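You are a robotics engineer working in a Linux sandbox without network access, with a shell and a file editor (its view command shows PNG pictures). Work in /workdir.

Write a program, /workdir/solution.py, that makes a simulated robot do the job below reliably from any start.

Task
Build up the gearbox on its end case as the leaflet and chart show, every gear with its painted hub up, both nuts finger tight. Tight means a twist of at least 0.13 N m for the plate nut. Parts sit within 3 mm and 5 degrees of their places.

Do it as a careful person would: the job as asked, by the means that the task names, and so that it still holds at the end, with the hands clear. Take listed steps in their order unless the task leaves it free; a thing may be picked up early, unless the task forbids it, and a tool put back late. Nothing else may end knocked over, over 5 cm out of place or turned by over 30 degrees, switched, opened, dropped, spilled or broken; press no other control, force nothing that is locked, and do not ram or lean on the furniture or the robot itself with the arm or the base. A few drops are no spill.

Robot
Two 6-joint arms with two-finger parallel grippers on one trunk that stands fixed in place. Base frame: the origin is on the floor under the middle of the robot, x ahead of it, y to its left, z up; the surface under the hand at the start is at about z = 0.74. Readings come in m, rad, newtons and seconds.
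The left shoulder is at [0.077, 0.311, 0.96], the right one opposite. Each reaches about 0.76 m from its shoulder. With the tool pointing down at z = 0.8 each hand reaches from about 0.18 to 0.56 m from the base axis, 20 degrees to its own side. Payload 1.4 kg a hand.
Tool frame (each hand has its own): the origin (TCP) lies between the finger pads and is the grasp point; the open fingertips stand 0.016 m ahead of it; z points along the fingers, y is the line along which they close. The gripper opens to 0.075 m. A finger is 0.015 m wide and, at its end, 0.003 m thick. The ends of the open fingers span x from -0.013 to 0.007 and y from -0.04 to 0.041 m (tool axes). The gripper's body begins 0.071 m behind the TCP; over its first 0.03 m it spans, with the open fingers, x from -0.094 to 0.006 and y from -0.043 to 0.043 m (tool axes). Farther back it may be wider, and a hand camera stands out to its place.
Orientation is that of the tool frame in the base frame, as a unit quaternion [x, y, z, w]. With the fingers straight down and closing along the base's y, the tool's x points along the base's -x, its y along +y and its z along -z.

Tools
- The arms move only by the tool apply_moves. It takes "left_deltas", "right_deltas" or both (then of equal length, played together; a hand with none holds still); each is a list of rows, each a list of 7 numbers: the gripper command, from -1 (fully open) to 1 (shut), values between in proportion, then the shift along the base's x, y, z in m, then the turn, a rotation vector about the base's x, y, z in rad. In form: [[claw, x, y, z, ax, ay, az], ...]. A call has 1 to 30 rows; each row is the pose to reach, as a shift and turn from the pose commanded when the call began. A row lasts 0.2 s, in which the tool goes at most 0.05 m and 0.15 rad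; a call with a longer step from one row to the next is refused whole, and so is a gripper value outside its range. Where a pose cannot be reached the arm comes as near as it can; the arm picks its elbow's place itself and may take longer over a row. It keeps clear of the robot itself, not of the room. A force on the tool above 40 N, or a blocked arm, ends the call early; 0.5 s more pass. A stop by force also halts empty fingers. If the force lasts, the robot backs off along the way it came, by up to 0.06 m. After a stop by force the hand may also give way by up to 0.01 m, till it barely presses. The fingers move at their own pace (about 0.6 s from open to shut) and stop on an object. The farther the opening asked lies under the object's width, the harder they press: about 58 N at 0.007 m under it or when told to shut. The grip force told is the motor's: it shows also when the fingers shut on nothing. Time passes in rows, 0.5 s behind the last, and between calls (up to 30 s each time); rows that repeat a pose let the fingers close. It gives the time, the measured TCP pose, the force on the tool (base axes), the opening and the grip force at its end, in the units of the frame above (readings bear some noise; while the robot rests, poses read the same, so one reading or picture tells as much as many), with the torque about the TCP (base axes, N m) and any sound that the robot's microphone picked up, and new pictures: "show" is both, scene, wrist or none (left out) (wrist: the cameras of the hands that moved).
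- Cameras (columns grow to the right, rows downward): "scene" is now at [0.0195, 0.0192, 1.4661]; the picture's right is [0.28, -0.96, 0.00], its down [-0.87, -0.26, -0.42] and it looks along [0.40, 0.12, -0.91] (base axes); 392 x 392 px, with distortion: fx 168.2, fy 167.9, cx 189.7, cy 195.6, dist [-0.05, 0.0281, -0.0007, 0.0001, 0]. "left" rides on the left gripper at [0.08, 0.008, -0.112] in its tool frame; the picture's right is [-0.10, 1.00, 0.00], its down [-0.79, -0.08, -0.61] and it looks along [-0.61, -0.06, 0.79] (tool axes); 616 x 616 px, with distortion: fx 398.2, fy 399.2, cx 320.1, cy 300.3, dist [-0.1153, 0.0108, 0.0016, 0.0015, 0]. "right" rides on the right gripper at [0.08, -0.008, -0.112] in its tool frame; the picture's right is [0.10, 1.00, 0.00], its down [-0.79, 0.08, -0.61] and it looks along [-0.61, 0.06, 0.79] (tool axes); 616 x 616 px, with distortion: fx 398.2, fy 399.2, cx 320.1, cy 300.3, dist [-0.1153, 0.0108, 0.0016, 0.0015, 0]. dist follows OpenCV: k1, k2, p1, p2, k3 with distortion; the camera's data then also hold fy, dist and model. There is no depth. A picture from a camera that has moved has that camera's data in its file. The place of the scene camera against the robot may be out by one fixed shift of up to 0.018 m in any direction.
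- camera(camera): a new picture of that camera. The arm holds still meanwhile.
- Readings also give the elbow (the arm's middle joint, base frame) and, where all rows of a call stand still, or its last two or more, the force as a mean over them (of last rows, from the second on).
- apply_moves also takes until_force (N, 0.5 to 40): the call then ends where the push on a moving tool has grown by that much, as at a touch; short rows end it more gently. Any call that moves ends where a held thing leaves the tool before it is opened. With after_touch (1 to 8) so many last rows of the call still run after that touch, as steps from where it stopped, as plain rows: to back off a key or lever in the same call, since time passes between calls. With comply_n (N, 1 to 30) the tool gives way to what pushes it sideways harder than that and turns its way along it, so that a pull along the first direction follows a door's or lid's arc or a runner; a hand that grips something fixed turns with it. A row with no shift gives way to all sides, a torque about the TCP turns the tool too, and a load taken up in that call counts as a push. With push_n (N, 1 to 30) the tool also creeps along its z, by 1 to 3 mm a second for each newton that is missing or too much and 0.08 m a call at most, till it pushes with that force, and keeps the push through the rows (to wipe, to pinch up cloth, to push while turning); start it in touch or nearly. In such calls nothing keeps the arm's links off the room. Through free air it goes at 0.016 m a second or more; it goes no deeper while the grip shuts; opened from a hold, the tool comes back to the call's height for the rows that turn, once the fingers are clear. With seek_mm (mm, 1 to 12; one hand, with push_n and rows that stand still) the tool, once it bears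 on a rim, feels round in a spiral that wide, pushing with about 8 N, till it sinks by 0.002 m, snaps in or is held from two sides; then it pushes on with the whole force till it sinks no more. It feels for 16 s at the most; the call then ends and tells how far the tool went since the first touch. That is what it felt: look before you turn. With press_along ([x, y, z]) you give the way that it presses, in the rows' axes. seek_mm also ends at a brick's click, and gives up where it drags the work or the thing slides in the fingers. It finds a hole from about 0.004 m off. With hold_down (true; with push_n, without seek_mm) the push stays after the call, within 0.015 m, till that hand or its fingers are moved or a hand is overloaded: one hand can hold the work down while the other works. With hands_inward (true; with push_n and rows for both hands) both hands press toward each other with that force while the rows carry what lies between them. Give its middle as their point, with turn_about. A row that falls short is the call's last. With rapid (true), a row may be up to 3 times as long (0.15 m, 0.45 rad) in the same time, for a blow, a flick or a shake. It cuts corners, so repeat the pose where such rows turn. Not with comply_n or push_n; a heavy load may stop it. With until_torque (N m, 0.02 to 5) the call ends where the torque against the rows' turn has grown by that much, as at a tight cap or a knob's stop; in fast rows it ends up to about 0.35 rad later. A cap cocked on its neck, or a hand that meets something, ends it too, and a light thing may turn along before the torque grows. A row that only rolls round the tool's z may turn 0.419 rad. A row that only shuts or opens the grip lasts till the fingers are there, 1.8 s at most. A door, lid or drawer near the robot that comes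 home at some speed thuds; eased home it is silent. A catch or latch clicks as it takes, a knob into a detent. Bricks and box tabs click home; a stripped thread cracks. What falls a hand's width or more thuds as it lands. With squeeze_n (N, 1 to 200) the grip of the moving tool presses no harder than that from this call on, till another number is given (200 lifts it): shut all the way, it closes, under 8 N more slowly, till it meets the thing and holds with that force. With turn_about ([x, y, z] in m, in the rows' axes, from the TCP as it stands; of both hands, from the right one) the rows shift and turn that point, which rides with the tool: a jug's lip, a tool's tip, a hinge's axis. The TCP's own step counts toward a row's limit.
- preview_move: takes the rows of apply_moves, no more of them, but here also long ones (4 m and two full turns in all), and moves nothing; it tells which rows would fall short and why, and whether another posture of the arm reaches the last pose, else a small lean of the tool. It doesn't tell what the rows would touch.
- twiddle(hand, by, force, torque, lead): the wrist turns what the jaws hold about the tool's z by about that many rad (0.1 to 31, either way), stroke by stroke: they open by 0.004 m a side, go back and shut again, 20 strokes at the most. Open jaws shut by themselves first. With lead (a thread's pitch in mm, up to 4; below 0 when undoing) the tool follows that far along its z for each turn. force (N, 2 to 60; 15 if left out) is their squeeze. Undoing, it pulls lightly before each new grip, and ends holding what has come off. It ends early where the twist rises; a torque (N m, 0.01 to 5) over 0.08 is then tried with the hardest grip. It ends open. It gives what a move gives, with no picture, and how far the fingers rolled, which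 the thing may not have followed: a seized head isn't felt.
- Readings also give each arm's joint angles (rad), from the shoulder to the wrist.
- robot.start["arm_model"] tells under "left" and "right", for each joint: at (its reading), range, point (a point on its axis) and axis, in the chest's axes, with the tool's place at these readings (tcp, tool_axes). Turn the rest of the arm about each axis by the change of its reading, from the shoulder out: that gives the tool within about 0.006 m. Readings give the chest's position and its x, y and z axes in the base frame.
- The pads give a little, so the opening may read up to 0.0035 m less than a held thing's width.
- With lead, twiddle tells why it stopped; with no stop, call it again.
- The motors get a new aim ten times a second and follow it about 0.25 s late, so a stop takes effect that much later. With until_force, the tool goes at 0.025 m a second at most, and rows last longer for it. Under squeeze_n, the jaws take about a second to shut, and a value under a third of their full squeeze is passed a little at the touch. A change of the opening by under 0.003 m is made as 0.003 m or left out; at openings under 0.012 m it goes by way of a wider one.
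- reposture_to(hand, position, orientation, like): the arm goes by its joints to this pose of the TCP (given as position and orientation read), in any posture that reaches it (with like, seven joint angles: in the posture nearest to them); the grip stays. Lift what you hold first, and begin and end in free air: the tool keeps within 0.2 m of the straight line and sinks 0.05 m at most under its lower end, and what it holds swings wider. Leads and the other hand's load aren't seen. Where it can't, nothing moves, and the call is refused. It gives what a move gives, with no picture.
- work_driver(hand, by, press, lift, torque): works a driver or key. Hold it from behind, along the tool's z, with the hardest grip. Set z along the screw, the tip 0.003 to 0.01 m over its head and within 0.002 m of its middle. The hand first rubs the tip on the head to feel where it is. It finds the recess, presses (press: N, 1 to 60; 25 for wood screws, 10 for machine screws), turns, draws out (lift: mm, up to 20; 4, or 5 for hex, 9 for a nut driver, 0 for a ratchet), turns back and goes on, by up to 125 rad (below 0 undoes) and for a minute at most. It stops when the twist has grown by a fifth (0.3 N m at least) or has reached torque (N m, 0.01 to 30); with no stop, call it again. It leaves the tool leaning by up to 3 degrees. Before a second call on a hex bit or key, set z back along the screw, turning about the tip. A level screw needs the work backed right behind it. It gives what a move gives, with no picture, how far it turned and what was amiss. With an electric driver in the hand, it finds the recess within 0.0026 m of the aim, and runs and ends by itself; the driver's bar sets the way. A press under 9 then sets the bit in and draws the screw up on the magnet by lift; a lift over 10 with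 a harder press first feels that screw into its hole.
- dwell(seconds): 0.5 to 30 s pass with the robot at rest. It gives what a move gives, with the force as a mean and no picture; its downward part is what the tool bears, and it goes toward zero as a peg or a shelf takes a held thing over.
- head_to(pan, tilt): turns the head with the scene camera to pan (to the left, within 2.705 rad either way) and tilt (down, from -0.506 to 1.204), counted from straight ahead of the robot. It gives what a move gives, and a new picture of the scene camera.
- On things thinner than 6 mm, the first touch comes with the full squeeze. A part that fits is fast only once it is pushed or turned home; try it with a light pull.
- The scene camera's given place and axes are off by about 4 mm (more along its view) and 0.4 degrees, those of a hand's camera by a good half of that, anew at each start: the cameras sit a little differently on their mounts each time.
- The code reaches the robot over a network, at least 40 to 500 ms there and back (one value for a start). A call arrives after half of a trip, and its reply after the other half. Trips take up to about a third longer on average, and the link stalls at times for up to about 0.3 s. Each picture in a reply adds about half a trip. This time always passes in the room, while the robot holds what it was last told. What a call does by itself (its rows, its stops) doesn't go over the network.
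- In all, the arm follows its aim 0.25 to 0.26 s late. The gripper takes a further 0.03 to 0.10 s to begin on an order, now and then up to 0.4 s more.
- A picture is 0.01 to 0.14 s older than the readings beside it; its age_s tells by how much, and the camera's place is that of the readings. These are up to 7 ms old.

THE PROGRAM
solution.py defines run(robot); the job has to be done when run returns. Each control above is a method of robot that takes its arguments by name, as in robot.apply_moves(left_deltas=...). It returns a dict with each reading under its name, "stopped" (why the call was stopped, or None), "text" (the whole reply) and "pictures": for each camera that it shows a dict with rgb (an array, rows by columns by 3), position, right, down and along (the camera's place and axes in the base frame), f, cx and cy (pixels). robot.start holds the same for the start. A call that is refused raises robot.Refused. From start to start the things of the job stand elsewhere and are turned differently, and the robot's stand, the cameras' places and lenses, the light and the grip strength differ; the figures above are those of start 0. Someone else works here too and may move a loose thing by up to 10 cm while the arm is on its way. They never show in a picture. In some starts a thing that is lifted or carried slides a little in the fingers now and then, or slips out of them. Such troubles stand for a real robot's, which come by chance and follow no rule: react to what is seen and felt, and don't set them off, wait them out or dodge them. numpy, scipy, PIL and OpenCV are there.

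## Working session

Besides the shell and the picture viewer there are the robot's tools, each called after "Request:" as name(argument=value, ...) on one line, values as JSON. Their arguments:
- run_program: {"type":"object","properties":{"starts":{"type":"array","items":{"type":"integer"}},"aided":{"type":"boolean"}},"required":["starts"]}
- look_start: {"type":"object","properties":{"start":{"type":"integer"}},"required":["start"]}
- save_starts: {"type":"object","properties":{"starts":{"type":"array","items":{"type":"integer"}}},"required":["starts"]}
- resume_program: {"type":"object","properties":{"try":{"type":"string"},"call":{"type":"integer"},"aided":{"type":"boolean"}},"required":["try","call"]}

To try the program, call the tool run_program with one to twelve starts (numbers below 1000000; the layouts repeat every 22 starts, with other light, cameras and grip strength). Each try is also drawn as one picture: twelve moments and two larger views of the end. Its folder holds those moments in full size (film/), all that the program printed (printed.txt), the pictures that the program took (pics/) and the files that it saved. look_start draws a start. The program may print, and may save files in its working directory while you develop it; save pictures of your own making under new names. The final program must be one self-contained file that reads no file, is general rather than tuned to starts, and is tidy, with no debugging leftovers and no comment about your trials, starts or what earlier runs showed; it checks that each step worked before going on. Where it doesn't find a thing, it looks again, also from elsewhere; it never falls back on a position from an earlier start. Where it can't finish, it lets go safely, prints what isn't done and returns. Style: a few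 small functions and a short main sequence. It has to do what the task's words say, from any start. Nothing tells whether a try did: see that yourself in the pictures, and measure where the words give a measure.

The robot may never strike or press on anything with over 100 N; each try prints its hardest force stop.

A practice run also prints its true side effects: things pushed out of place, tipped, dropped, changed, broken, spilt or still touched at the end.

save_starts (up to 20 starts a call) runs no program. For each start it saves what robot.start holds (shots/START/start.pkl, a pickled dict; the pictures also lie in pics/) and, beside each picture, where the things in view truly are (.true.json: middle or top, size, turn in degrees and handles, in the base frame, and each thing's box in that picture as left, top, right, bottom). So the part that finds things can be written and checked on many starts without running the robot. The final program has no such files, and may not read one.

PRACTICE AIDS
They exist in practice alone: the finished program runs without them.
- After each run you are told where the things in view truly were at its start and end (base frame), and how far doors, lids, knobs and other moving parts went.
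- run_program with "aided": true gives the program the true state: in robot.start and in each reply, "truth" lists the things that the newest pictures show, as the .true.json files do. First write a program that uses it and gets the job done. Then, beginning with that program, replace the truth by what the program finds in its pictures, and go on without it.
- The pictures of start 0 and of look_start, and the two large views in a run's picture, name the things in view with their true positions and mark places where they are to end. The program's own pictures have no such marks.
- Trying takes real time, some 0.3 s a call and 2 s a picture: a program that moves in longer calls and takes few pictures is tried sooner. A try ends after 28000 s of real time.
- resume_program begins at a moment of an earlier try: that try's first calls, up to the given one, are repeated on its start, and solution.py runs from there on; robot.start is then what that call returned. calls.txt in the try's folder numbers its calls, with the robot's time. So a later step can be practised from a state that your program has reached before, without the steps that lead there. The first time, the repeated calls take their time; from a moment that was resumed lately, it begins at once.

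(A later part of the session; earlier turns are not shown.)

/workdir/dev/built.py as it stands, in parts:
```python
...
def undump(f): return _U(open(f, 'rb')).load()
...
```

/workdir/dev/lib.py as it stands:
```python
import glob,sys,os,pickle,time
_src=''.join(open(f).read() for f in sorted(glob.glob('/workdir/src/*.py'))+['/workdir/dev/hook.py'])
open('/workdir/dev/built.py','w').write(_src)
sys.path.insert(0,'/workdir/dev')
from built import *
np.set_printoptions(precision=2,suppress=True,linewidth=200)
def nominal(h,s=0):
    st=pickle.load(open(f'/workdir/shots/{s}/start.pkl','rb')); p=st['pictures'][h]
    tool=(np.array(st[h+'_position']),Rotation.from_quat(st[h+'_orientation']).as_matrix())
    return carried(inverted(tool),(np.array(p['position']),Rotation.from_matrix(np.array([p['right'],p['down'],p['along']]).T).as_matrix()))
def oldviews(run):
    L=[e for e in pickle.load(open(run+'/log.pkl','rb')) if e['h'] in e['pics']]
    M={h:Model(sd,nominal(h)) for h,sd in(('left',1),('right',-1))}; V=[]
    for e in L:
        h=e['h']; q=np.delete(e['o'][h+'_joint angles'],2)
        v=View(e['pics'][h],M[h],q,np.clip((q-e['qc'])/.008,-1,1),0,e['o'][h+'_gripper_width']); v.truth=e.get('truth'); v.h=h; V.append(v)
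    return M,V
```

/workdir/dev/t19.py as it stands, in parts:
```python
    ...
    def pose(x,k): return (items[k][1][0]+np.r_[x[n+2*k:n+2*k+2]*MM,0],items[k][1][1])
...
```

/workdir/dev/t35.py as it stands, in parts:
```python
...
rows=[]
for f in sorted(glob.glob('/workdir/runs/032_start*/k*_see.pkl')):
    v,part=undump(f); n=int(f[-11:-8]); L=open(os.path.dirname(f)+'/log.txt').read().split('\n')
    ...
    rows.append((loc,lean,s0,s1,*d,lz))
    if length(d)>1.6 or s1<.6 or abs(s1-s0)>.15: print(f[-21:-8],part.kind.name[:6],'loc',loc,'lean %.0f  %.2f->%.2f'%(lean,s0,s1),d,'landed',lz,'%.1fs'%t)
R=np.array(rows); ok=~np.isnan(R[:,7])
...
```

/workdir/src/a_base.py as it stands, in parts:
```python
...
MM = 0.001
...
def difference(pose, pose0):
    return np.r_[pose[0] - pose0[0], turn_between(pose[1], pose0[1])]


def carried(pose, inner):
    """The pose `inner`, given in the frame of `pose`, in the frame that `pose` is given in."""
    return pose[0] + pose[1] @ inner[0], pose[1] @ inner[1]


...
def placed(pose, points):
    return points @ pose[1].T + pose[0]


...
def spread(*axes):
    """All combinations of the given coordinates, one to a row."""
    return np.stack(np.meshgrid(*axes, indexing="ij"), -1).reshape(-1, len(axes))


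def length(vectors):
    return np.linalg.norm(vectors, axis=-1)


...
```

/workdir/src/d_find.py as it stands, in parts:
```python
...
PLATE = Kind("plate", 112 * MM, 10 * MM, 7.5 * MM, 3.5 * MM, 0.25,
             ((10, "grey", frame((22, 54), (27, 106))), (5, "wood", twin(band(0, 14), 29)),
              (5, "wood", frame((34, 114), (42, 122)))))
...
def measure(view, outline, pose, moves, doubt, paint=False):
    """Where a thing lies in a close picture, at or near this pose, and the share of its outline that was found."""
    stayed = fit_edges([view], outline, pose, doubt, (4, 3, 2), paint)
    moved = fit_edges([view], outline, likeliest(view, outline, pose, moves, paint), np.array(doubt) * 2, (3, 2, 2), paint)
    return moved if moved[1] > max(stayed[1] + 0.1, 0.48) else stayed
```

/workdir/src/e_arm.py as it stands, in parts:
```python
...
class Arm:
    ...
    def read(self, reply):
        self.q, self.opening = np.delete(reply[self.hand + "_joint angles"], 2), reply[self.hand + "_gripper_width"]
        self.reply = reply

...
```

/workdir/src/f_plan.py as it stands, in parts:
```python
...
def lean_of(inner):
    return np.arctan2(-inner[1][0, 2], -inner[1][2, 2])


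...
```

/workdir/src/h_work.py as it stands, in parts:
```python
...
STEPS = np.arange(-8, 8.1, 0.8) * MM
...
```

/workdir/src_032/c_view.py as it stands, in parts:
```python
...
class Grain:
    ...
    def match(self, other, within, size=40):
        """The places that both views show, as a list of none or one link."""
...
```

```bash
cd /workdir && python - <<'EOF'
import glob,re,collections
for f in sorted(glob.glob('runs/032_start*/log.txt')):
    blocks=open(f).read().split('#   >')[1:]
    for b in blocks:
        L=[l for l in ('#>'+b).split('\n') if l.startswith('#') and not l.startswith(('#    poise','#    loc','#    found','#    stroke','#    landed'))]
        n=sum(l.startswith(('#    on ','#    pull')) for l in L)
        if n>=4: print(f); print('\n'.join(l[:110] for l in L[:22]))
EOF
```

```text
runs/032_start15/log.txt
#> yellow gear left True cost 2.3 [44.  41.8] [379.1 585.4]
#    see 0.84 [  4.7   3.9   2.    0.   -0.  -27.3]
#    down [ 0.9  0.3 -0.1 -0.1 -2.  -2.3] width 28.9 [-1.7, -1.6, 2.5]
#   room 11.553202812730602
#    held 0.12 [-0.4  0.6 -0.3  3.7  5.4 -3.5]
#    case 0.67 [-1.9 -0.6  1.   1.   0.4 -1.4]
#    on [  3.9  -1.8  -0.6  -9.8   2.5 -10.9] [-1.2, 0.0, 0.1]
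#    held 0.18 [-0.7  1.2 -0.5  3.   6.9 -3. ]
#    case 0.66 [-1.7 -0.5  1.   1.   0.4 -1.1]
#    on [ 4.  -1.6 -0.6 -5.8 -2.7 -5.4] [-1.8, 0.6, 0.7]
#    held 0.14 [-0.8  0.7 -0.6 -2.9 -2.5  2.7]
#    case 0.61 [-1.7 -0.4  0.9  0.5  0.3 -0.7]
#    on [  3.5  -2.4  -0.5 -10.9   2.1  -3.1] [-2.9, -0.5, 0.0]
#    held 0.16 [-0.6  1.9 -0.1  1.9  3.8 -1.9]
#    case 0.65 [-1.7 -0.   1.1  0.6  0.4 -0.4]
#    on [ 3.7 -2.3 -0.4 -6.7  3.5 -5.4] [-0.3, -0.1, 0.2]
#    held 0.16 [-0.7  1.6 -0.2  2.8  6.3 -2.8]
#    case 0.64 [-4.5  0.3 -0.7 -3.7  2.7 -0.5]
#    on [  5.9  -2.6   1.5 -11.2 -12.1  -8.2] [-1.1, 0.8, 1.4]
# Trying again: the yellow gear did not go on
#    stand [ 425. -100.  740.] -47.619548795394664
#   room 12.294314913548465
runs/032_start16/log.txt
#> nut left True cost 4.3 [  51.  -116.1] [ 318.4 -221.1]
#    see 0.88 [  0.3   0.1  -0.3   0.   -0.  -52.6]
#    down [-0.  -0.6  1.1  8.4  5.4  5.5] width 15.8 [1.3, 0.0, 0.6]
#    held 0.65 [-1.5 -0.2  3.   3.9 87.4 11.1]
#    held 0.66 [ 0.3  0.2 -0.6 -8.2  6.3  4.6]
#    case 0.69 [-0.2 -0.6 -0.1  1.1  0.9  0.4]
#    pull 14.2
#    held 0.82 [ 0.5 -0.   0.4 -2.9 21.8 20.9]
#    case 0.71 [ 0.4  0.5 -0.1  2.5  0.1 -0.6]
#    pull 14.3
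#    held 0.81 [-0.  -0.1  0.   9.8  3.7 -6.5]
#    case 0.73 [-0.1 -2.   0.7  0.8  0.2 -0. ]
#    pull 14.4
#    held 0.80 [  0.8  -0.1   0.2   8.5  -3.4 -13.3]
#    case 0.72 [ 0.1 -0.9  0.3  1.4  0.4 -0.2]
#    pull 1.7
#    tight [0.1, -0.15, -0.11]
runs/032_start18/log.txt
#> yellow gear left True cost 1.7 [54.  22.6] [488.2 548.2]
#    see 0.84 [ 6.   1.7  1.9  0.  -0.  -0.3]
#    down [ 3.3  0.3  0.9  6.5 -4.6 -2. ] width 28.9 [-2.9, -1.1, 2.0]
#    held 0.59 [ 2.5  0.4  1.4 -1.2 49.8  1.8]
#    case 0.66 [-0.1 -1.4  1.2 -2.6 -0.5 -1.2]
#    on [ 2.1 -2.8 -1.7 -1.4  3.1 -4.8] [-2.4, 1.9, 2.5]
#    held 0.48 [-0.1  0.  -0.2 -2.8 -4.2  4.4]
#    case 0.59 [-0.6 -0.9  0.6 -1.8 -0.5 -1. ]
#    on [ 2.5 -2.  -2.7 -0.4 -2.8 -0. ] [-1.7, 1.3, 1.0]
#    held 0.50 [ 0.1 -0.  -0.1  0.1 -3.4 -0.2]
#    case 0.56 [ 0.1 -1.1  0.7 -2.2 -0.6 -1.2]
#    on [ 1.4 -1.2 -3.3 -1.6  7.3 -3.9] [-2.4, 2.0, 0.8]
#    held 0.53 [ 0.   0.   0.1 -0.5  1.2  0.7]
#    case 0.53 [ 1.5 -1.3  2.2 -2.7 -3.1 -1.5]
#    on [ 0.5 -0.3 -5.6  1.5 11.5 -1.2] [-1.9, 1.3, 1.3]
#    low [ 1.5  0.1  0.4 -2.7  3.3  3. ] [0.8, -0.5, -0.2]
#    seat 0.76 [-1.3  0.3 -1.7 -0.  -0.  -0. ]
runs/032_start18/log.txt
#> white gear left True cost 1.8 [40.  12.6] [599.9 420.7]
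#    see 0.88 [-0.4 -0.1  0.3  0.  -0.  -0. ]
#    down [-1.1 -0.7 -1.8 -5.4  6.   1.9] width 33.7 [-4.8, -0.9, 1.6]
#    held 0.55 [  0.2   0.1   4.5   7.1 -25.5  -5.8]
#    case 0.86 [-4.5  0.4 -0.4  1.7  4.  -1.6]
#    on [ 3.8 -2.1 -2.5 -4.3  3.4  1.9] [-3.1, 0.8, 0.2]
#    held 0.64 [ 0.7 -0.1 -0.9 -1.6  2.5  1.2]
#    case 0.86 [-4.7 -0.3 -0.6  3.2  5.3 -3.2]
#    on [ 0.5  0.  -1.7  1.4 10.2  3.2] [-4.1, 0.7, 1.1]
#    held 0.67 [ 0.8 -0.  -1.  -0.8  0.6  0.6]
#    case 0.85 [-4.8  0.3 -0.9  2.4  5.7 -1.8]
#    on [ 2.4 -1.8 -2.5 -3.7  5.4  3.3] [-1.2, 1.3, -0.3]
#    held 0.69 [ 0.6  0.1 -0.8 -3.1  0.4  2.4]
#    case 0.82 [-3.6 -0.8  0.3  2.   2.4 -2.5]
#    on [ 1.7  0.2 -4.4 -1.9  7.8  2.8] [-1.2, 1.7, 0.1]
#    low [ 1.4  1.6  1.  -5.5 -3.2  8.6] [0.3, 0.2, 0.6]
#    seat 0.75 [-1.3  1.4 -1.4 -0.  -0.  -0. ]
runs/032_start18/log.txt
#> sleeve left True cost 0.9 [ 30.  -51.3] [344.6 -55.7]
#    see 0.93 [ 0.5  0.2  0.1 -0.  -0.   0. ]
#    down [-1.5 -0.3 -1.4 -2.   3.5  1.1] width 26.6 [-1.8, 2.5, 1.7]
#    held 0.85 [  0.3  -0.3   5.2   0.2 -36.5  -0.2]
#    case 0.84 [-3.  -0.1 -0.6  3.3  2.  -2.6]
#    on [ 0.6 -1.  -2.7 -0.7  6.2  0.3] [-2.8, 1.1, 1.5]
#    held 0.79 [ 0.2  0.1 -0.4  5.2 -0.1 -2.7]
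#    case 0.86 [-2.5 -0.1 -0.2  2.6  1.7 -3.2]
#    on [-1.  -1.2 -3.1  2.  11.8  0.1] [-2.2, 1.9, 1.8]
#    held 0.74 [ 0.1  0.  -0.2  0.5  1.7 -0.2]
#    case 0.85 [-2.4 -0.3 -0.2  3.2  1.6 -3.4]
#    on [ 1.4 -1.  -3.5 -4.2  4.9  0.7] [-4.1, 1.0, 0.5]
#    held 0.79 [ 0.1 -0.  -0.2  0.  -3.2  0. ]
#    case 0.87 [-2.2  0.3 -0.3  3.4  1.4 -3. ]
#    on [ 2.4 -2.8 -4.2 -0.3  7.8 -3. ] [-2.5, 1.0, 0.8]
#    low [ 1.6 -1.  -0.3 -4.  -0.9  4.7] [2.1, -0.7, 2.0]
#    seat 1.00 [-0.8  0.5 -2.2 -0.  -0.  -0. ]
runs/032_start18/log.txt
#> sleeve left True cost 0.5 [ 25.  -56.2] [ 352.1 -136. ]
#    see 0.98 [ 0.3  0.2  0.1 -0.  -0.   0. ]
#    down [-0.8 -1.1 -1.2  4.4  5.7 -2.3] width 26.3 [-3.1, 3.9, 1.1]
#    held 0.80 [ -0.1  -0.1   5.    2.2 -35.4  -0.9]
#    case 0.82 [-2.2 -0.1 -0.1  1.9  2.2 -1.7]
#    on [-0.9  0.  -3.   2.  13.  -0.9] [-4.2, 1.2, 1.0]
#    held 0.79 [ 0.5 -0.1 -0.8  0.7 -0.7 -0.2]
#    case 0.81 [-2.5 -0.2 -0.4  2.8  2.3 -2.4]
#    on [-0.4 -1.4 -2.2 -2.   6.4 -0.7] [-5.0, 2.6, 1.8]
#    held 0.76 [ 0.5  0.2 -0.9 -0.8 -8.1  0.3]
#    case 0.78 [-3.3 -0.4 -0.8  2.8  0.9 -2.4]
#    on [-1.2  0.2 -3.1  4.7 19.9 -0.7] [-4.2, 2.6, 1.6]
#    held 0.79 [  0.1  -0.1  -0.2  -1.6 -12.1   0.6]
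#    case 0.79 [-2.2 -0.8 -0.5  2.8  2.3 -1.2]
#    on [-0.9 -1.6 -2.6 -0.1 10.2 -0.1] [-5.0, 2.1, 1.6]
#    held 0.81 [ 0.1  0.  -0.1  0.1 -4.5 -0. ]
#    case 0.78 [-2.1 -0.1 -0.5  2.6  2.2 -2.7]
#    on [ 2.1 -1.  -4.7  3.1  4.2  3.7] [-4.5, 3.0, 0.7]
#    low [ 0.4  1.1 -2.8  6.2  3.5  8.8] [0.7, -1.3, 1.4]
#    seat 0.65 [-0.1  0.  -5.  -0.  -0.   0. ]
runs/032_start3/log.txt
#> sleeve right True cost 1.5 [ 44. -13.] [ 363.3 -370.2]
#    see 1.00 [ 2.2 -2.4  0.1 -0.  -0.   0. ]
#    down [ 0.1  0.1 -1.3  4.6  2.2  1.9] width 26.5 [-2.3, 0.4, 1.5]
#    held 0.76 [  0.1   0.1   4.7  -0.6 -32.8   0.4]
#    case 0.88 [-0.4  0.5  1.3  0.2 -0.3  0.4]
#    on [-1.3  0.9 -2.9 -1.1  6.1  4.2] [-5.3, -5.1, 0.3]
#    held 0.76 [ 0.3 -0.1 -0.6 -2.1  0.7  1.9]
#    case 0.87 [-0.3  0.3  0.2  0.1 -0.  -0.3]
#    on [-1.6  0.3 -2.  -2.1  7.5  1.3] [-1.9, -1.7, 2.0]
#    held 0.83 [  0.4   0.2  -0.7  -2.6 -11.3   2.4]
#    case 0.88 [-1.   0.5  0.6 -1.1  0.4  1.1]
#    on [-1.1  1.1 -2.4  0.6  5.   2.6] [-3.8, -4.4, 1.4]
#    held 0.80 [ 0.4 -0.1 -0.7  0.2 -0.6 -0.2]
#    case 0.88 [-2.5  1.9  1.2  0.3 -0.4  1.8]
#    on [-0.4  1.2 -2.7  1.   3.6  0.7] [-3.5, -3.1, 1.6]
#    held 0.78 [  0.3   0.1  -0.6  -4.7 -13.7   4.2]
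#    case 0.84 [-1.5  0.6  0.2 -1.5 -0.3  0.8]
#    on [-0.2  1.5 -3.   1.4  2.2 -1. ] [-3.0, -3.1, 0.6]
# Trying again: the sleeve did not go on
#    stand [375. 100. 740.] 51.779567945149985
runs/032_start7/log.txt
#> sleeve left True cost 0.4 [ 25. -38.] [373.4  55.1]
#    see 0.93 [ 0.6 -0.3 -0.  -0.  -0.  -0. ]
#    down [ 0.3 -1.8  0.1  1.   1.2 -0.4] width 26.4 [-2.9, 2.5, 1.6]
#    held 0.76 [ -2.7  -0.    4.4  -0.1 -36.7   0. ]
#    case 0.74 [ 0.4 -0.7  0.2 -0.1  1.9  0.5]
#    on [ 0.3 -1.1 -2.5 -0.4  9.3 -0.3] [-4.0, 3.2, 1.7]
#    held 0.82 [-0.2 -0.5  0.3  3.6 -3.5 -1.5]
#    case 0.72 [ 0.5 -0.7  0.6 -0.1  1.1 -0. ]
#    on [ 0.3 -1.4 -3.1  0.7 10.1 -0.5] [-4.2, 2.7, 1.2]
#    held 0.82 [-0.2 -0.   0.2  2.9 -7.4 -1.2]
#    case 0.75 [ 0.6 -0.8  0.3  0.2  1.2 -0.4]
#    on [-0.7 -1.2 -3.1 -1.4 10.8 -1.1] [-3.4, 2.2, 0.9]
#    held 0.78 [-0.1  0.1  0.2  2.3 -4.3 -1. ]
#    case 0.79 [ 0.9 -0.9  0.6 -1.3  0.8  0.3]
#    on [ 0.4 -0.6 -3.9 -0.2  9.3  1. ] [-4.6, 2.9, 0.8]
#    low [  2.8   0.1   0.5  -2.4 -11.1   4.1] [0.3, -0.2, 0.3]
#    seat 0.90 [-0.2 -0.1 -1.2  0.  -0.   0. ]
runs/032_start9/log.txt
#> nut right True cost 2.0 [35.  -0.2] [ 350.6 -301. ]
#    see 0.85 [ -0.3   0.3   0.2  -0.   -0.  150.3]
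#    down [ 0.9  1.8  0.5  5.1 -1.   2.2] width 15.8 [-2.3, -0.5, 0.1]
#   room 15.187317234433497
#    held 0.56 [  7.7  -0.5   0.4   7.  420.5  11. ]
#    held 0.48 [ 0.6  0.   0.3 -2.3 -1.6  5.1]
#    case 0.42 [-0.3 -0.9  0.4  0.4  0.8 -0.4]
#    pull 17.2
#    held 0.54 [-1.   0.1 -1.5  0.4 -0.4 -1.9]
#    case 0.47 [-0.6  0.9 -0.7 -0.5 -0.2  1. ]
#    pull 13.8
#    held 0.56 [ -0.8   0.4  -1.1 -10.1 -11.6  12. ]
#    case 0.44 [-0.5 -1.9  0.  -1.4  0.6 -1. ]
#    pull 15.2
#    held 0.60 [-0.7  0.1 -1.3 -7.  -7.6 11.7]
#    case 0.52 [-0.7 -0.1 -0.1  0.6 -0.   0.5]
#    pull 15.8
#    held 0.73 [-0.1 -0.2 -1.3  9.2 -6.5 -5.2]
#    case 0.42 [-0.6 -1.6  0.2 -0.8  2.   0.9]
#    pull 12.4
#    held 0.79 [ 0.2 -0.1 -0.6 12.5 -2.5 -9.9]
#    case 0.44 [-0.6 -0.2 -0.6 -3.2  0.5  0.1]
```

```bash
cd /workdir && python - <<'EOF'
import glob,re,collections,numpy as np
np.set_printoptions(precision=1,suppress=True,linewidth=200)
num=lambda l:[float(x) for x in re.sub(r'[\[\]]',' ',l).split()[2:] if re.match(r'-?[\d.]+$',x)]
R=collections.defaultdict(list)
for f in sorted(glob.glob('runs/032_start*/log.txt')):
    for b in open(f).read().split('#   >')[1:]:
        L=b.split('\n'); name=L[0].split()[0]; lean=float(re.sub(r'[\[\]]',' ',L[0].split('cost')[1]).split()[1])
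        h=[num(l) for l in L if l.startswith('#    held')]; on=[num(l) for l in L if l.startswith('#    on')]; d=[num(l) for l in L if l.startswith('#    down')]
        if h and on: R[name].append((f[14:-8],lean,d[0][2],h[0],[o[2] for o in on]))
for k in ('sleeve','brass','white','yellow','bearing'):
    print(k)
    for s,lean,dz,h,on in R[k]: print('  ',s,lean,'down',dz,np.array(h)[[0,1,3,5]]*[100,1,1,1],on)
EOF
```

```text
sleeve
   14 30.0 down 0.6 [ 87.    1.4   1.2 -27.7] [-3.6]
   14 25.0 down 0.8 [ 89.    3.    0.9 -19.8] [-3.2, -4.4]
   14 25.0 down -0.4 [ 86.    1.3   1.9 -17.6] [-4.9]
   14 44.0 down -0.1 [90.   0.1  0.3 -0.6] [-4.0]
   15 25.0 down -1.3 [ 71.   -0.5   5.1 -44.9] [-3.4, -3.1, -4.5]
   16 25.0 down -0.6 [ 74.    0.1   0.9 -10. ] [-4.5]
   16 25.0 down 0.9 [ 96.   -3.7   2.1 -25.4] [-3.0, -3.7]
   16 44.0 down 0.2 [ 82.    0.8   0.1 -18.7] [-3.8]
   16 10.0 down 0.1 [ 75.   -0.8   0.1 -20.5] [-4.0]
   18 30.0 down -1.4 [ 85.    0.3   5.2 -36.5] [-2.7, -3.1, -3.5, -4.2]
   18 25.0 down -1.2 [ 80.   -0.1   5.  -35.4] [-3.0, -2.2, -3.1, -2.6, -4.7]
   18 48.0 down 0.5 [82.   0.7 -0.4  9.8] [-4.2]
   18 25.0 down 0.3 [ 88.    2.4   2.  -22.8] [-3.8]
   3 30.0 down -0.5 [ 87.   -1.1   4.6 -32.3] [-2.7, -4.3]
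   3 25.0 down -0.6 [81.   0.1  0.8 -8.9] [-3.5]
   3 25.0 down -1.0 [76.   0.4  1.3 -4.7] [-3.3, -3.7]
   3 44.0 down -1.3 [ 76.    0.1   4.7 -32.8] [-2.9, -2.0, -2.4, -2.7, -3.0]
   3 25.0 down -0.8 [79.   0.7  0.8 -4.9] [-3.0, -7.9]
   7 30.0 down 0.9 [68.  -1.5  0.2 16.1] [-7.4]
   7 25.0 down 0.1 [ 76.   -2.7   4.4 -36.7] [-2.5, -3.1, -3.1, -3.9]
   7 25.0 down 0.2 [70.  -0.1  0.6 -7.8] [-7.5]
   7 30.0 down 1.1 [65.  -1.4  0.   6.9] [-4.4]
   9 30.0 down -0.5 [66.   1.2  1.   3.2] [-3.7]
   9 25.0 down -0.7 [ 78.   -0.1   5.8 -44.2] [-3.6]
   9 25.0 down -0.4 [ 78.    0.2   4.7 -48. ] [-3.6]
   9 25.0 down 0.3 [68.   1.4  1.   0.7] [-2.8, -8.1]
brass
   14 25.0 down 0.1 [94.   2.6 -0.8  0.8] [-5.4]
   14 35.0 down -1.1 [89.   1.   0.8  9.5] [-4.3]
   15 25.0 down -1.3 [92.   2.2  0.9 -4.2] [-7.1]
   16 30.0 down -0.2 [80.   0.3  0.7 -7.2] [-5.9]
   16 25.0 down 0.4 [92.  -0.5  0.2 -6.2] [-4.1]
   18 25.0 down -0.6 [ 92.    4.    1.5 -24.1] [-3.8]
   18 30.0 down 1.3 [84.   0.1 -0.7 -1.8] [-7.2]
   3 35.0 down -1.5 [92.   1.3  1.3  0.1] [-2.7]
   3 25.0 down -0.5 [ 90.    0.8   0.6 -11. ] [-6.9]
   3 25.0 down -0.1 [91.   0.1  0.5 -4.4] [-3.2, -3.6]
   7 48.0 down -1.6 [91.   2.   1.1  1.4] [-2.4, -10.2]
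   7 25.0 down 1.1 [80.  -0.6 -0.1 -2.4] [-7.9]
   9 25.0 down 0.3 [86.   2.8 -0.1 -0.3] [-5.5]
   9 30.0 down -1.0 [80.   2.9  0.6  2.9] [-3.6]
white
   14 44.0 down -0.3 [94.   0.2  1.7 72. ] [-9.0]
   15 35.0 down -1.1 [ 83.    2.    0.9 -10.2] [-3.7]
   16 35.0 down -0.2 [86.   0.3  0.6 -4.5] [-3.1, -3.7]
   18 40.0 down -1.8 [ 55.    0.2   4.5 -25.5] [-2.5, -1.7, -2.5, -4.4]
   3 35.0 down -0.5 [76.   1.1  0.6 -1.4] [-4.6]
   7 30.0 down -0.4 [81.   0.   0.6 -0.7] [-9.3]
   9 44.0 down -0.4 [62.   1.2  0.4 -6.5] [-3.5, -5.1]
yellow
   13 54.0 down 1.5 [68.   0.   0.1  3.6] [-4.1]
   14 48.0 down -0.3 [71.   4.  -1.4 13. ] [-4.9]
   14 30.0 down 0.1 [100.    4.8  -0.4   3.4] [-3.4, -4.7]
   15 44.0 down -0.1 [12.  -0.4 -0.3  5.4] [-0.6, -0.6, -0.5, -0.4, 1.5]
   15 51.0 down -0.2 [ 52.    1.8   0.3 -17.3] [-4.9]
   16 44.0 down 1.4 [76.   0.2  0.1 10.2] [-3.1, -3.4, -5.2]
   16 25.0 down 1.2 [93.   0.5 -0.1 -0.2] [-4.3]
   18 54.0 down 0.9 [59.   2.5  1.4 49.8] [-1.7, -2.7, -3.3, -5.6]
   18 25.0 down 0.7 [93.   3.1 -0.5  9.5] [-8.4]
   3 54.0 down 1.0 [41.   1.   0.4  0.1] [-2.6, -5.6]
   3 30.0 down 0.4 [93.   1.1  0.7  2.1] [-5.1]
   7 54.0 down 1.8 [33.   0.  -0.1 -5.7] [-3.8]
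   7 30.0 down 1.6 [93.  -0.4  0.   6.4] [-7.9]
   9 48.0 down 0.7 [ 61.    5.4  -2.1 165.2] [-8.0]
   9 25.0 down 1.0 [88.   2.1  0.1 -1.7] [-3.7]
bearing
   16 35.0 down 0.0 [ 59.    0.2  -0.1 -49.4] [-3.1, -2.9]
   16 25.0 down -0.3 [87.   0.2  0.6  3.1] [-5.6]
   16 44.0 down 1.1 [ 75.   -8.2   8.6 -50.6] [-3.6]
   18 40.0 down 1.3 [ 69.    1.9  -1.9 -54.3] [-2.1]
   18 25.0 down -0.3 [86.   3.1 -0.1 -6.9] [-9.3]
   18 30.0 down -0.7 [91.   3.4 -0.4 11. ] [-4.2]
   3 35.0 down -0.6 [82.   0.3  0.9  3. ] [-9.1]
   3 44.0 down -0.7 [ 67.   -8.    3.5 203.3] [1.5]
   7 25.0 down 0.6 [80.  -0.3 -0.1  0.9] [-3.6]
   7 25.0 down 1.2 [80.  -2.   0.3 -4.9] [-4.5]
   9 25.0 down -1.2 [91.   3.8  0.4 14.1] [-9.1]
   9 25.0 down 0.7 [ 67.    1.8   0.5 -25.1] [-4.1]
```

```bash
cd /workdir && cat dev/ov.py; grep -n -B1 "held 0" runs/032_start18/log.txt | grep -A1 "wrist" | grep -v "^--" | cut -c1-90 | paste - - | awk '{print $1, $(NF-8),$(NF-7),$(NF-6),$(NF-5),$(NF-4),$(NF-3),$(NF-2),$(NF-1),$NF}' | head -30; ls runs/032_start18/*over* | head -30
```

```text
import sys; sys.path.insert(0,'/workdir/dev')
from lib import *
def crop(view,centre,sets,half=70,sc=4,label='',gamma=.7):
    c=np.clip(view.project(centre[None])[0].astype(int),half,616-half); x0,y0=c-half
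    im=cv2.resize(view.rgb[y0:y0+2*half,x0:x0+2*half],None,fx=sc,fy=sc,interpolation=cv2.INTER_CUBIC)
    im=np.ascontiguousarray((255*(im[...,::-1]/255.)**gamma).astype(np.uint8))
    for pts,col in sets:
        for p in view.project(pts): cv2.circle(im,tuple(np.rint((p-(x0,y0)+.5)*sc-.5).astype(int).tolist()),1,col,-1)
    im=np.ascontiguousarray(im[::-1,::-1]); cv2.putText(im,label,(3,14),0,.5,(0,0,255),1); return im
def sheet(ims,cols,out='/workdir/pics/m.png'):
    ims=list(ims)
    while len(ims)%cols: ims.append(ims[0]*0)
    cv2.imwrite(out,np.vstack([np.hstack(ims[i:i+cols]) for i in range(0,len(ims),cols)]))
def outl(view,kind,pose): return placed(pose,part_outline(kind,placed(inverted(pose),view.pose[0]))[:,:3])
def caseo(view,case): return placed(case,case_outline(placed(inverted(case),view.pose[0]))[:,:3])
def show(f,**k):
    o=undump(f); v=o[0]; lab=f.split('/')[-2][4:]+f.split('/')[-1][:-4]
    if '_see' in f or '_grip' in f: return crop(v,o[1].pose[0]+UP*.01,[(outl(v,o[1].kind,o[1].pose),(255,0,255))],label=lab,**k)
    if '_over' in f:
        P=carried(v.tool(),o[1].pose); return crop(v,P[0],[(outl(v,o[1].kind,P),(255,0,255)),(caseo(v,o[2]),(0,255,0))],label=lab,**k)
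    if '_after' in f: return crop(v,o[1][-1].pose[0]+UP*.01,[(outl(v,o[1][-1].kind,o[1][-1].pose),(255,0,255)),(caseo(v,o[2]),(0,255,0))],label=lab,**k)
if __name__=='__main__':
    cols,half,sc=map(int,sys.argv[1:4])
    sheet([show(f,half=half,sc=sc) for f in sys.argv[4:]],cols)
51-25 held 0.59 [ 2.5 0.4 1.4 -1.2 49.8 1.8]
59-29 60:# held 0.48 [-0.1 0. -0.2 -2.8 -4.2 4.4]
69-34 held 0.50 [ 0.1 -0. -0.1 0.1 -3.4 -0.2]
77-38 held 0.53 [ 0. 0. 0.1 -0.5 1.2 0.7]
127-63 held 0.55 [ 0.2 0.1 4.5 7.1 -25.5 -5.8]
135-67 held 0.64 [ 0.7 -0.1 -0.9 -1.6 2.5 1.2]
143-71 held 0.67 [ 0.8 -0. -1. -0.8 0.6 0.6]
151-75 held 0.69 [ 0.6 0.1 -0.8 -3.1 0.4 2.4]
175-87 held 0.92 [ 4. 0.1 1.5 -6.5 -24.1 2.9]
201-100 held 0.85 [ 0.3 -0.3 5.2 0.2 -36.5 -0.2]
211-105 held 0.79 [ 0.2 0.1 -0.4 5.2 -0.1 -2.7]
223-111 held 0.74 [ 0.1 0. -0.2 0.5 1.7 -0.2]
231-115 0.79 [ 0.1 -0. -0.2 0. -3.2 0. ]
285-142 held 0.93 [ 3.1 0.1 -0.5 -0.7 9.5 0.3]
313-156 held 0.80 [ -0.1 -0.1 5. 2.2 -35.4 -0.9]
323-161 held 0.79 [ 0.5 -0.1 -0.8 0.7 -0.7 -0.2]
331-165 held 0.76 [ 0.5 0.2 -0.9 -0.8 -8.1 0.3]
346-173 held 0.79 [ 0.1 -0.1 -0.2 -1.6 -12.1 0.6]
354-177 0.81 [ 0.1 0. -0.1 0.1 -4.5 -0. ]
380-190 held 0.82 [ 0.7 0.1 -0.4 -5.8 9.8 6.5]
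404-202 0.95 [ 1.6 -0. 0.3 -0. -7.3 0. ]
412-206 held 0.97 [ 0.1 0. -0.2 -0.5 0.5 0.2]
438-219 held 0.92 [ 1.8 0.1 -0.1 4.2 -2.1 -1.4]
471-236 held 0.84 [ 0.1 0. -0.7 4.5 -1.8 -2.6]
540-271 held 0.88 [ 2.4 -0.1 2. 0.8 -22.8 -0.2]
574-288 held 0.97 [ 2.8 0.2 0.3 -1.8 4.1 0.8]
609-305 held 0.98 [ 0.3 0.1 -0.1 0.8 2.2 -0.7]
640-322 held 0.69 [ 1.9 -0.1 -1.9 0.5 -54.3 -0.5]
670-340 held 0.86 [ 3.1 0.1 -0.1 0.2 -6.9 -0.7]
717-362 held 0.62 [ 0.3 -0.3 0.5 8. -200.8 -7.3]
runs/032_start18/k025_over.pkl
runs/032_start18/k029_over.pkl
runs/032_start18/k034_over.pkl
runs/032_start18/k038_over.pkl
runs/032_start18/k050_over.pkl
runs/032_start18/k063_over.pkl
runs/032_start18/k067_over.pkl
runs/032_start18/k071_over.pkl
runs/032_start18/k075_over.pkl
runs/032_start18/k087_over.pkl
runs/032_start18/k100_over.pkl
runs/032_start18/k105_over.pkl
runs/032_start18/k111_over.pkl
runs/032_start18/k115_over.pkl
runs/032_start18/k127_over.pkl
runs/032_start18/k142_over.pkl
runs/032_start18/k156_over.pkl
runs/032_start18/k161_over.pkl
runs/032_start18/k165_over.pkl
runs/032_start18/k173_over.pkl
runs/032_start18/k177_over.pkl
runs/032_start18/k190_over.pkl
runs/032_start18/k202_over.pkl
runs/032_start18/k206_over.pkl
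runs/032_start18/k219_over.pkl
runs/032_start18/k236_over.pkl
runs/032_start18/k271_over.pkl
runs/032_start18/k288_over.pkl
runs/032_start18/k305_over.pkl
runs/032_start18/k322_over.pkl
```

```bash
cd /workdir && R=runs/032_start18; python dev/ov.py 3 70 4 $R/k100_over.pkl $R/k105_over.pkl $R/k115_over.pkl $R/k156_over.pkl $R/k161_over.pkl $R/k271_over.pkl
```

```text
(no output)
```

View /workdir/pics/m.png

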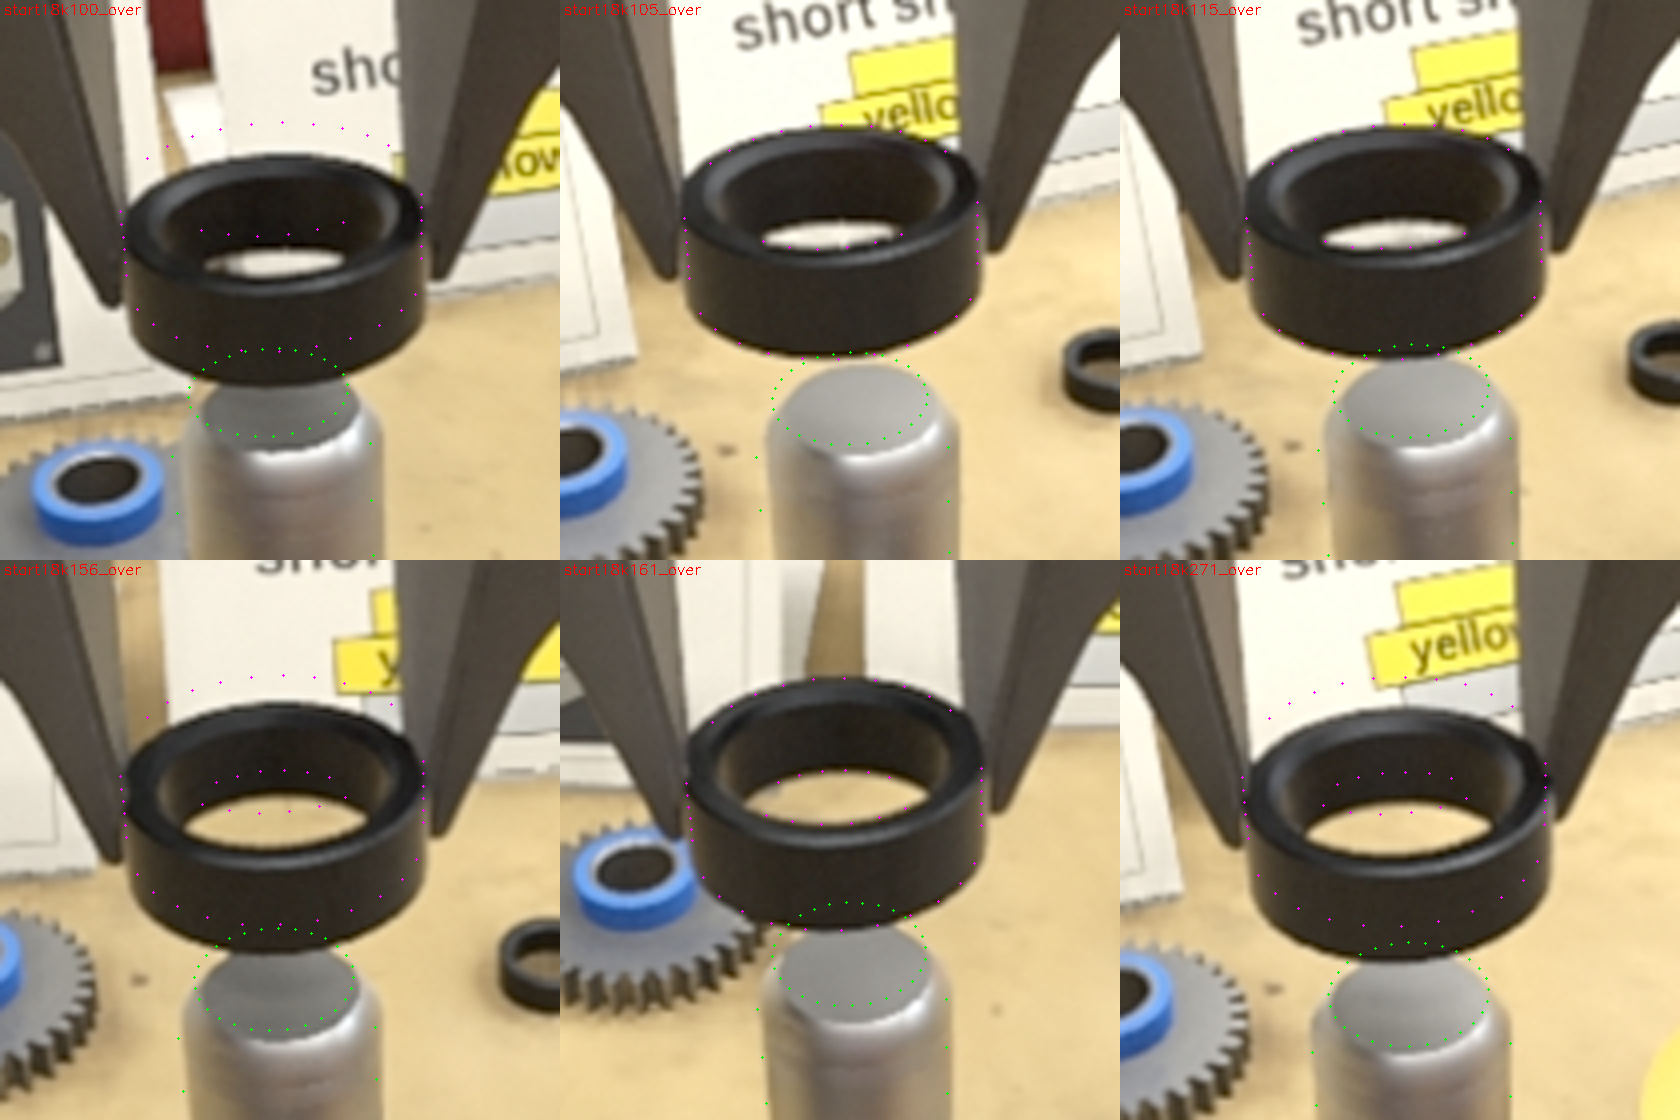

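```bash
cd /workdir && cat > dev/t36.py <<'EOF'
import sys,re; sys.path.insert(0,'/workdir/dev')
from lib import *
np.set_printoptions(precision=1)
num=lambda l:np.array([float(x) for x in re.sub(r'[\[\]]',' ',l).split()[2:] if re.match(r'-?[\d.]+$',x)])
rows=[]
for d in sorted(glob.glob('/workdir/runs/032_start*')):
  for b in open(d+'/log.txt').read().split('#   >')[1:]:
    L=b.split('\n'); hs=[i for i,l in enumerate(L) if l.startswith('#    held')]
    if not hs: continue
    n=int(L[hs[0]-1].split()[0]); v,part,case,seat=undump(d+'/k%03d_over.pkl'%n)
    tool=v.tool(); P=carried(tool,part.pose); lean=np.degrees(lean_of(part.pose))
    slips=spread(STEPS,[0],STEPS,[0],np.linspace(-0.4,0.4,17),[0])@block_diag(tool[1],tool[1]).T
    p0,s0=part.measure(v,P,slips,[1.2*MM]*3+[.02]*3)
    sinks,pivots=spread(np.arange(-8,10,.5)*MM,np.linspace(-.4,.15,23)).T
    turns=np.outer(pivots,tool[1][:,1]); arm_=P[0]-placed(tool,np.array([2,0,11])*MM)
    moves=np.c_[np.outer(sinks,v.pose[1][:,1])+np.cross(turns,arm_),turns]
    p1,s1=part.measure(v,P,moves,[1.2*MM]*3+[.02]*3)
    # final estimate of the run and the lateral offset on the shaft
    tot=sum(num(L[i])[1:] for i in hs if num(L[i])[0]>.45) if any(num(L[i])[0]>.45 for i in hs) else np.zeros(6)
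    low=[num(l) for l in L if l.startswith('#    low')]
    fwd=tool[1][:,2]*[1,1,0]; fwd=fwd/length(fwd)*np.sign(lean+1e-3)
    true=np.nan
    if low and part.kind is not PLATE: true=(tool[1]@tot[:3])@fwd-low[0][:3]@fwd
    a,b_=((p[0]-P[0])@fwd*1e3 for p in (p0,p1))
    rows.append((lean,true,a,b_,s0,s1))
    if abs(a-b_)>1.2 or abs(s0-s1)>.08: print(d[-7:],n,part.kind.name[:6],'lean %.0f'%lean,'share %.2f %.2f'%(s0,s1),'fwd true %.1f old %.1f new %.1f'%(true,a,b_),'pivot',np.array([difference(p,P)[3:]@tool[1][:,1]*1e3 for p in (p0,p1)]))
R=np.array(rows); m=~np.isnan(R[:,1])&(R[:,0]<38)&(R[:,0]>5)
for k,n in ((2,'old'),(3,'new')): e=R[m,k]-R[m,1]; print(n,m.sum(),e.mean(),e.std(),abs(e).max())
print('none',R[m,1].mean(),R[m,1].std())
EOF
python dev/t36.py
```

```text
start14 103 white  lean 44 share 0.94 0.86 fwd true -0.1 old 1.0 new -0.7 pivot [72.  80.8]
start14 133 sleeve lean 30 share 0.87 0.76 fwd true -2.0 old -0.6 new -1.7 pivot [-27.7 -11.1]
start15 25 yellow lean 44 share 0.12 0.73 fwd true nan old 0.1 new -5.4 pivot [5.4 7.9]
start15 67 yellow lean 51 share 0.52 0.69 fwd true -0.5 old -0.9 new -3.2 pivot [-17.3  82. ]
start15 115 sleeve lean 25 share 0.71 0.89 fwd true -0.4 old 2.6 new -1.1 pivot [-44.9 -14. ]
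start16 94 sleeve lean 25 share 0.74 0.89 fwd true 0.8 old 0.3 new 1.3 pivot [-10.  -25.9]
start16 320 bearin lean 46 share 0.75 0.70 fwd true 10.7 old 11.9 new 1.6 pivot [-50.6  -4.9]
start16 358 nut lean 51 share 0.65 0.72 fwd true nan old 3.3 new 0.4 pivot [ 87.4 102.2]
start18 63 white  lean 40 share 0.55 0.79 fwd true -1.6 old 2.7 new -2.9 pivot [-25.5   8.3]
start18 100 sleeve lean 30 share 0.85 0.90 fwd true -0.1 old 2.3 new -0.7 pivot [-36.5 -13.8]
start18 156 sleeve lean 25 share 0.80 0.84 fwd true -0.1 old 2.2 new -0.8 pivot [-35.4 -14.6]
start18 271 sleeve lean 25 share 0.88 0.98 fwd true -3.1 old -1.3 new -2.2 pivot [-22.8 -17.1]
start18 422 nut lean 25 share 0.70 0.64 fwd true nan old -2.4 new -0.3 pivot [15.1 -2.1]
_start3 26 yellow lean 54 share 0.41 0.57 fwd true -0.8 old -0.3 new -1.7 pivot [ 0.1 59.9]
_start3 112 sleeve lean 30 share 0.87 0.87 fwd true -1.1 old 3.2 new 0.7 pivot [-32.3 -11.6]
_start3 245 sleeve lean 44 share 0.76 0.86 fwd true nan old 3.2 new -1.0 pivot [-32.8   3.2]
_start3 335 bearin lean 44 share 0.67 0.75 fwd true nan old 8.2 new 1.6 pivot [ 203.3 -173.4]
_start7 140 sleeve lean 25 share 0.76 0.73 fwd true 2.2 old 4.3 new 2.9 pivot [-36.7 -36.8]
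_start7 228 sleeve lean 30 share 0.65 0.77 fwd true 2.8 old 1.2 new 3.9 pivot [  6.9 -31.9]
_start7 338 nut lean 54 share 0.78 0.75 fwd true nan old 4.5 new -1.9 pivot [24.  28.1]
_start9 70 yellow lean 48 share 0.61 0.71 fwd true -5.6 old -5.1 new -3.1 pivot [165.2  24. ]
_start9 165 sleeve lean 30 share 0.66 0.79 fwd true -1.3 old -0.6 new 0.9 pivot [  3.2 -18.5]
_start9 203 sleeve lean 25 share 0.78 0.84 fwd true -2.8 old 2.5 new 0.1 pivot [-44.2 -26.8]
_start9 221 sleeve lean 44 share 0.72 0.72 fwd true nan old 1.9 new -0.5 pivot [-136.   -61.8]
_start9 236 sleeve lean 25 share 0.78 0.64 fwd true -2.2 old 1.8 new -1.4 pivot [-48.  -18.8]
_start9 311 sleeve lean 40 share 0.86 0.86 fwd true nan old 0.9 new -1.0 pivot [-235.3 -223.9]
_start9 390 bearin lean 40 share 0.70 0.75 fwd true nan old 0.2 new -1.5 pivot [-105.8  -76.4]
_start9 405 bearin lean 25 share 0.67 0.88 fwd true -1.4 old -1.4 new -2.1 pivot [-25.1   8.4]
_start9 423 plate lean 44 share 0.94 0.78 fwd true nan old 1.1 new -0.2 pivot [329.3 -18.4]
_start9 451 nut lean 20 share 0.66 0.66 fwd true nan old 0.7 new -3.2 pivot [ 7.9 47.4]
_start9 556 nut lean 35 share 0.56 0.76 fwd true nan old -6.1 new -2.4 pivot [420.5  -3.5]
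old 86 0.2080850480849131 1.2173404851379395 5.239416492332344
new 86 -0.06541267730254077 0.8349518009670558 2.8912218267812517
none -0.7839004755459712 1.6115342613362142
```

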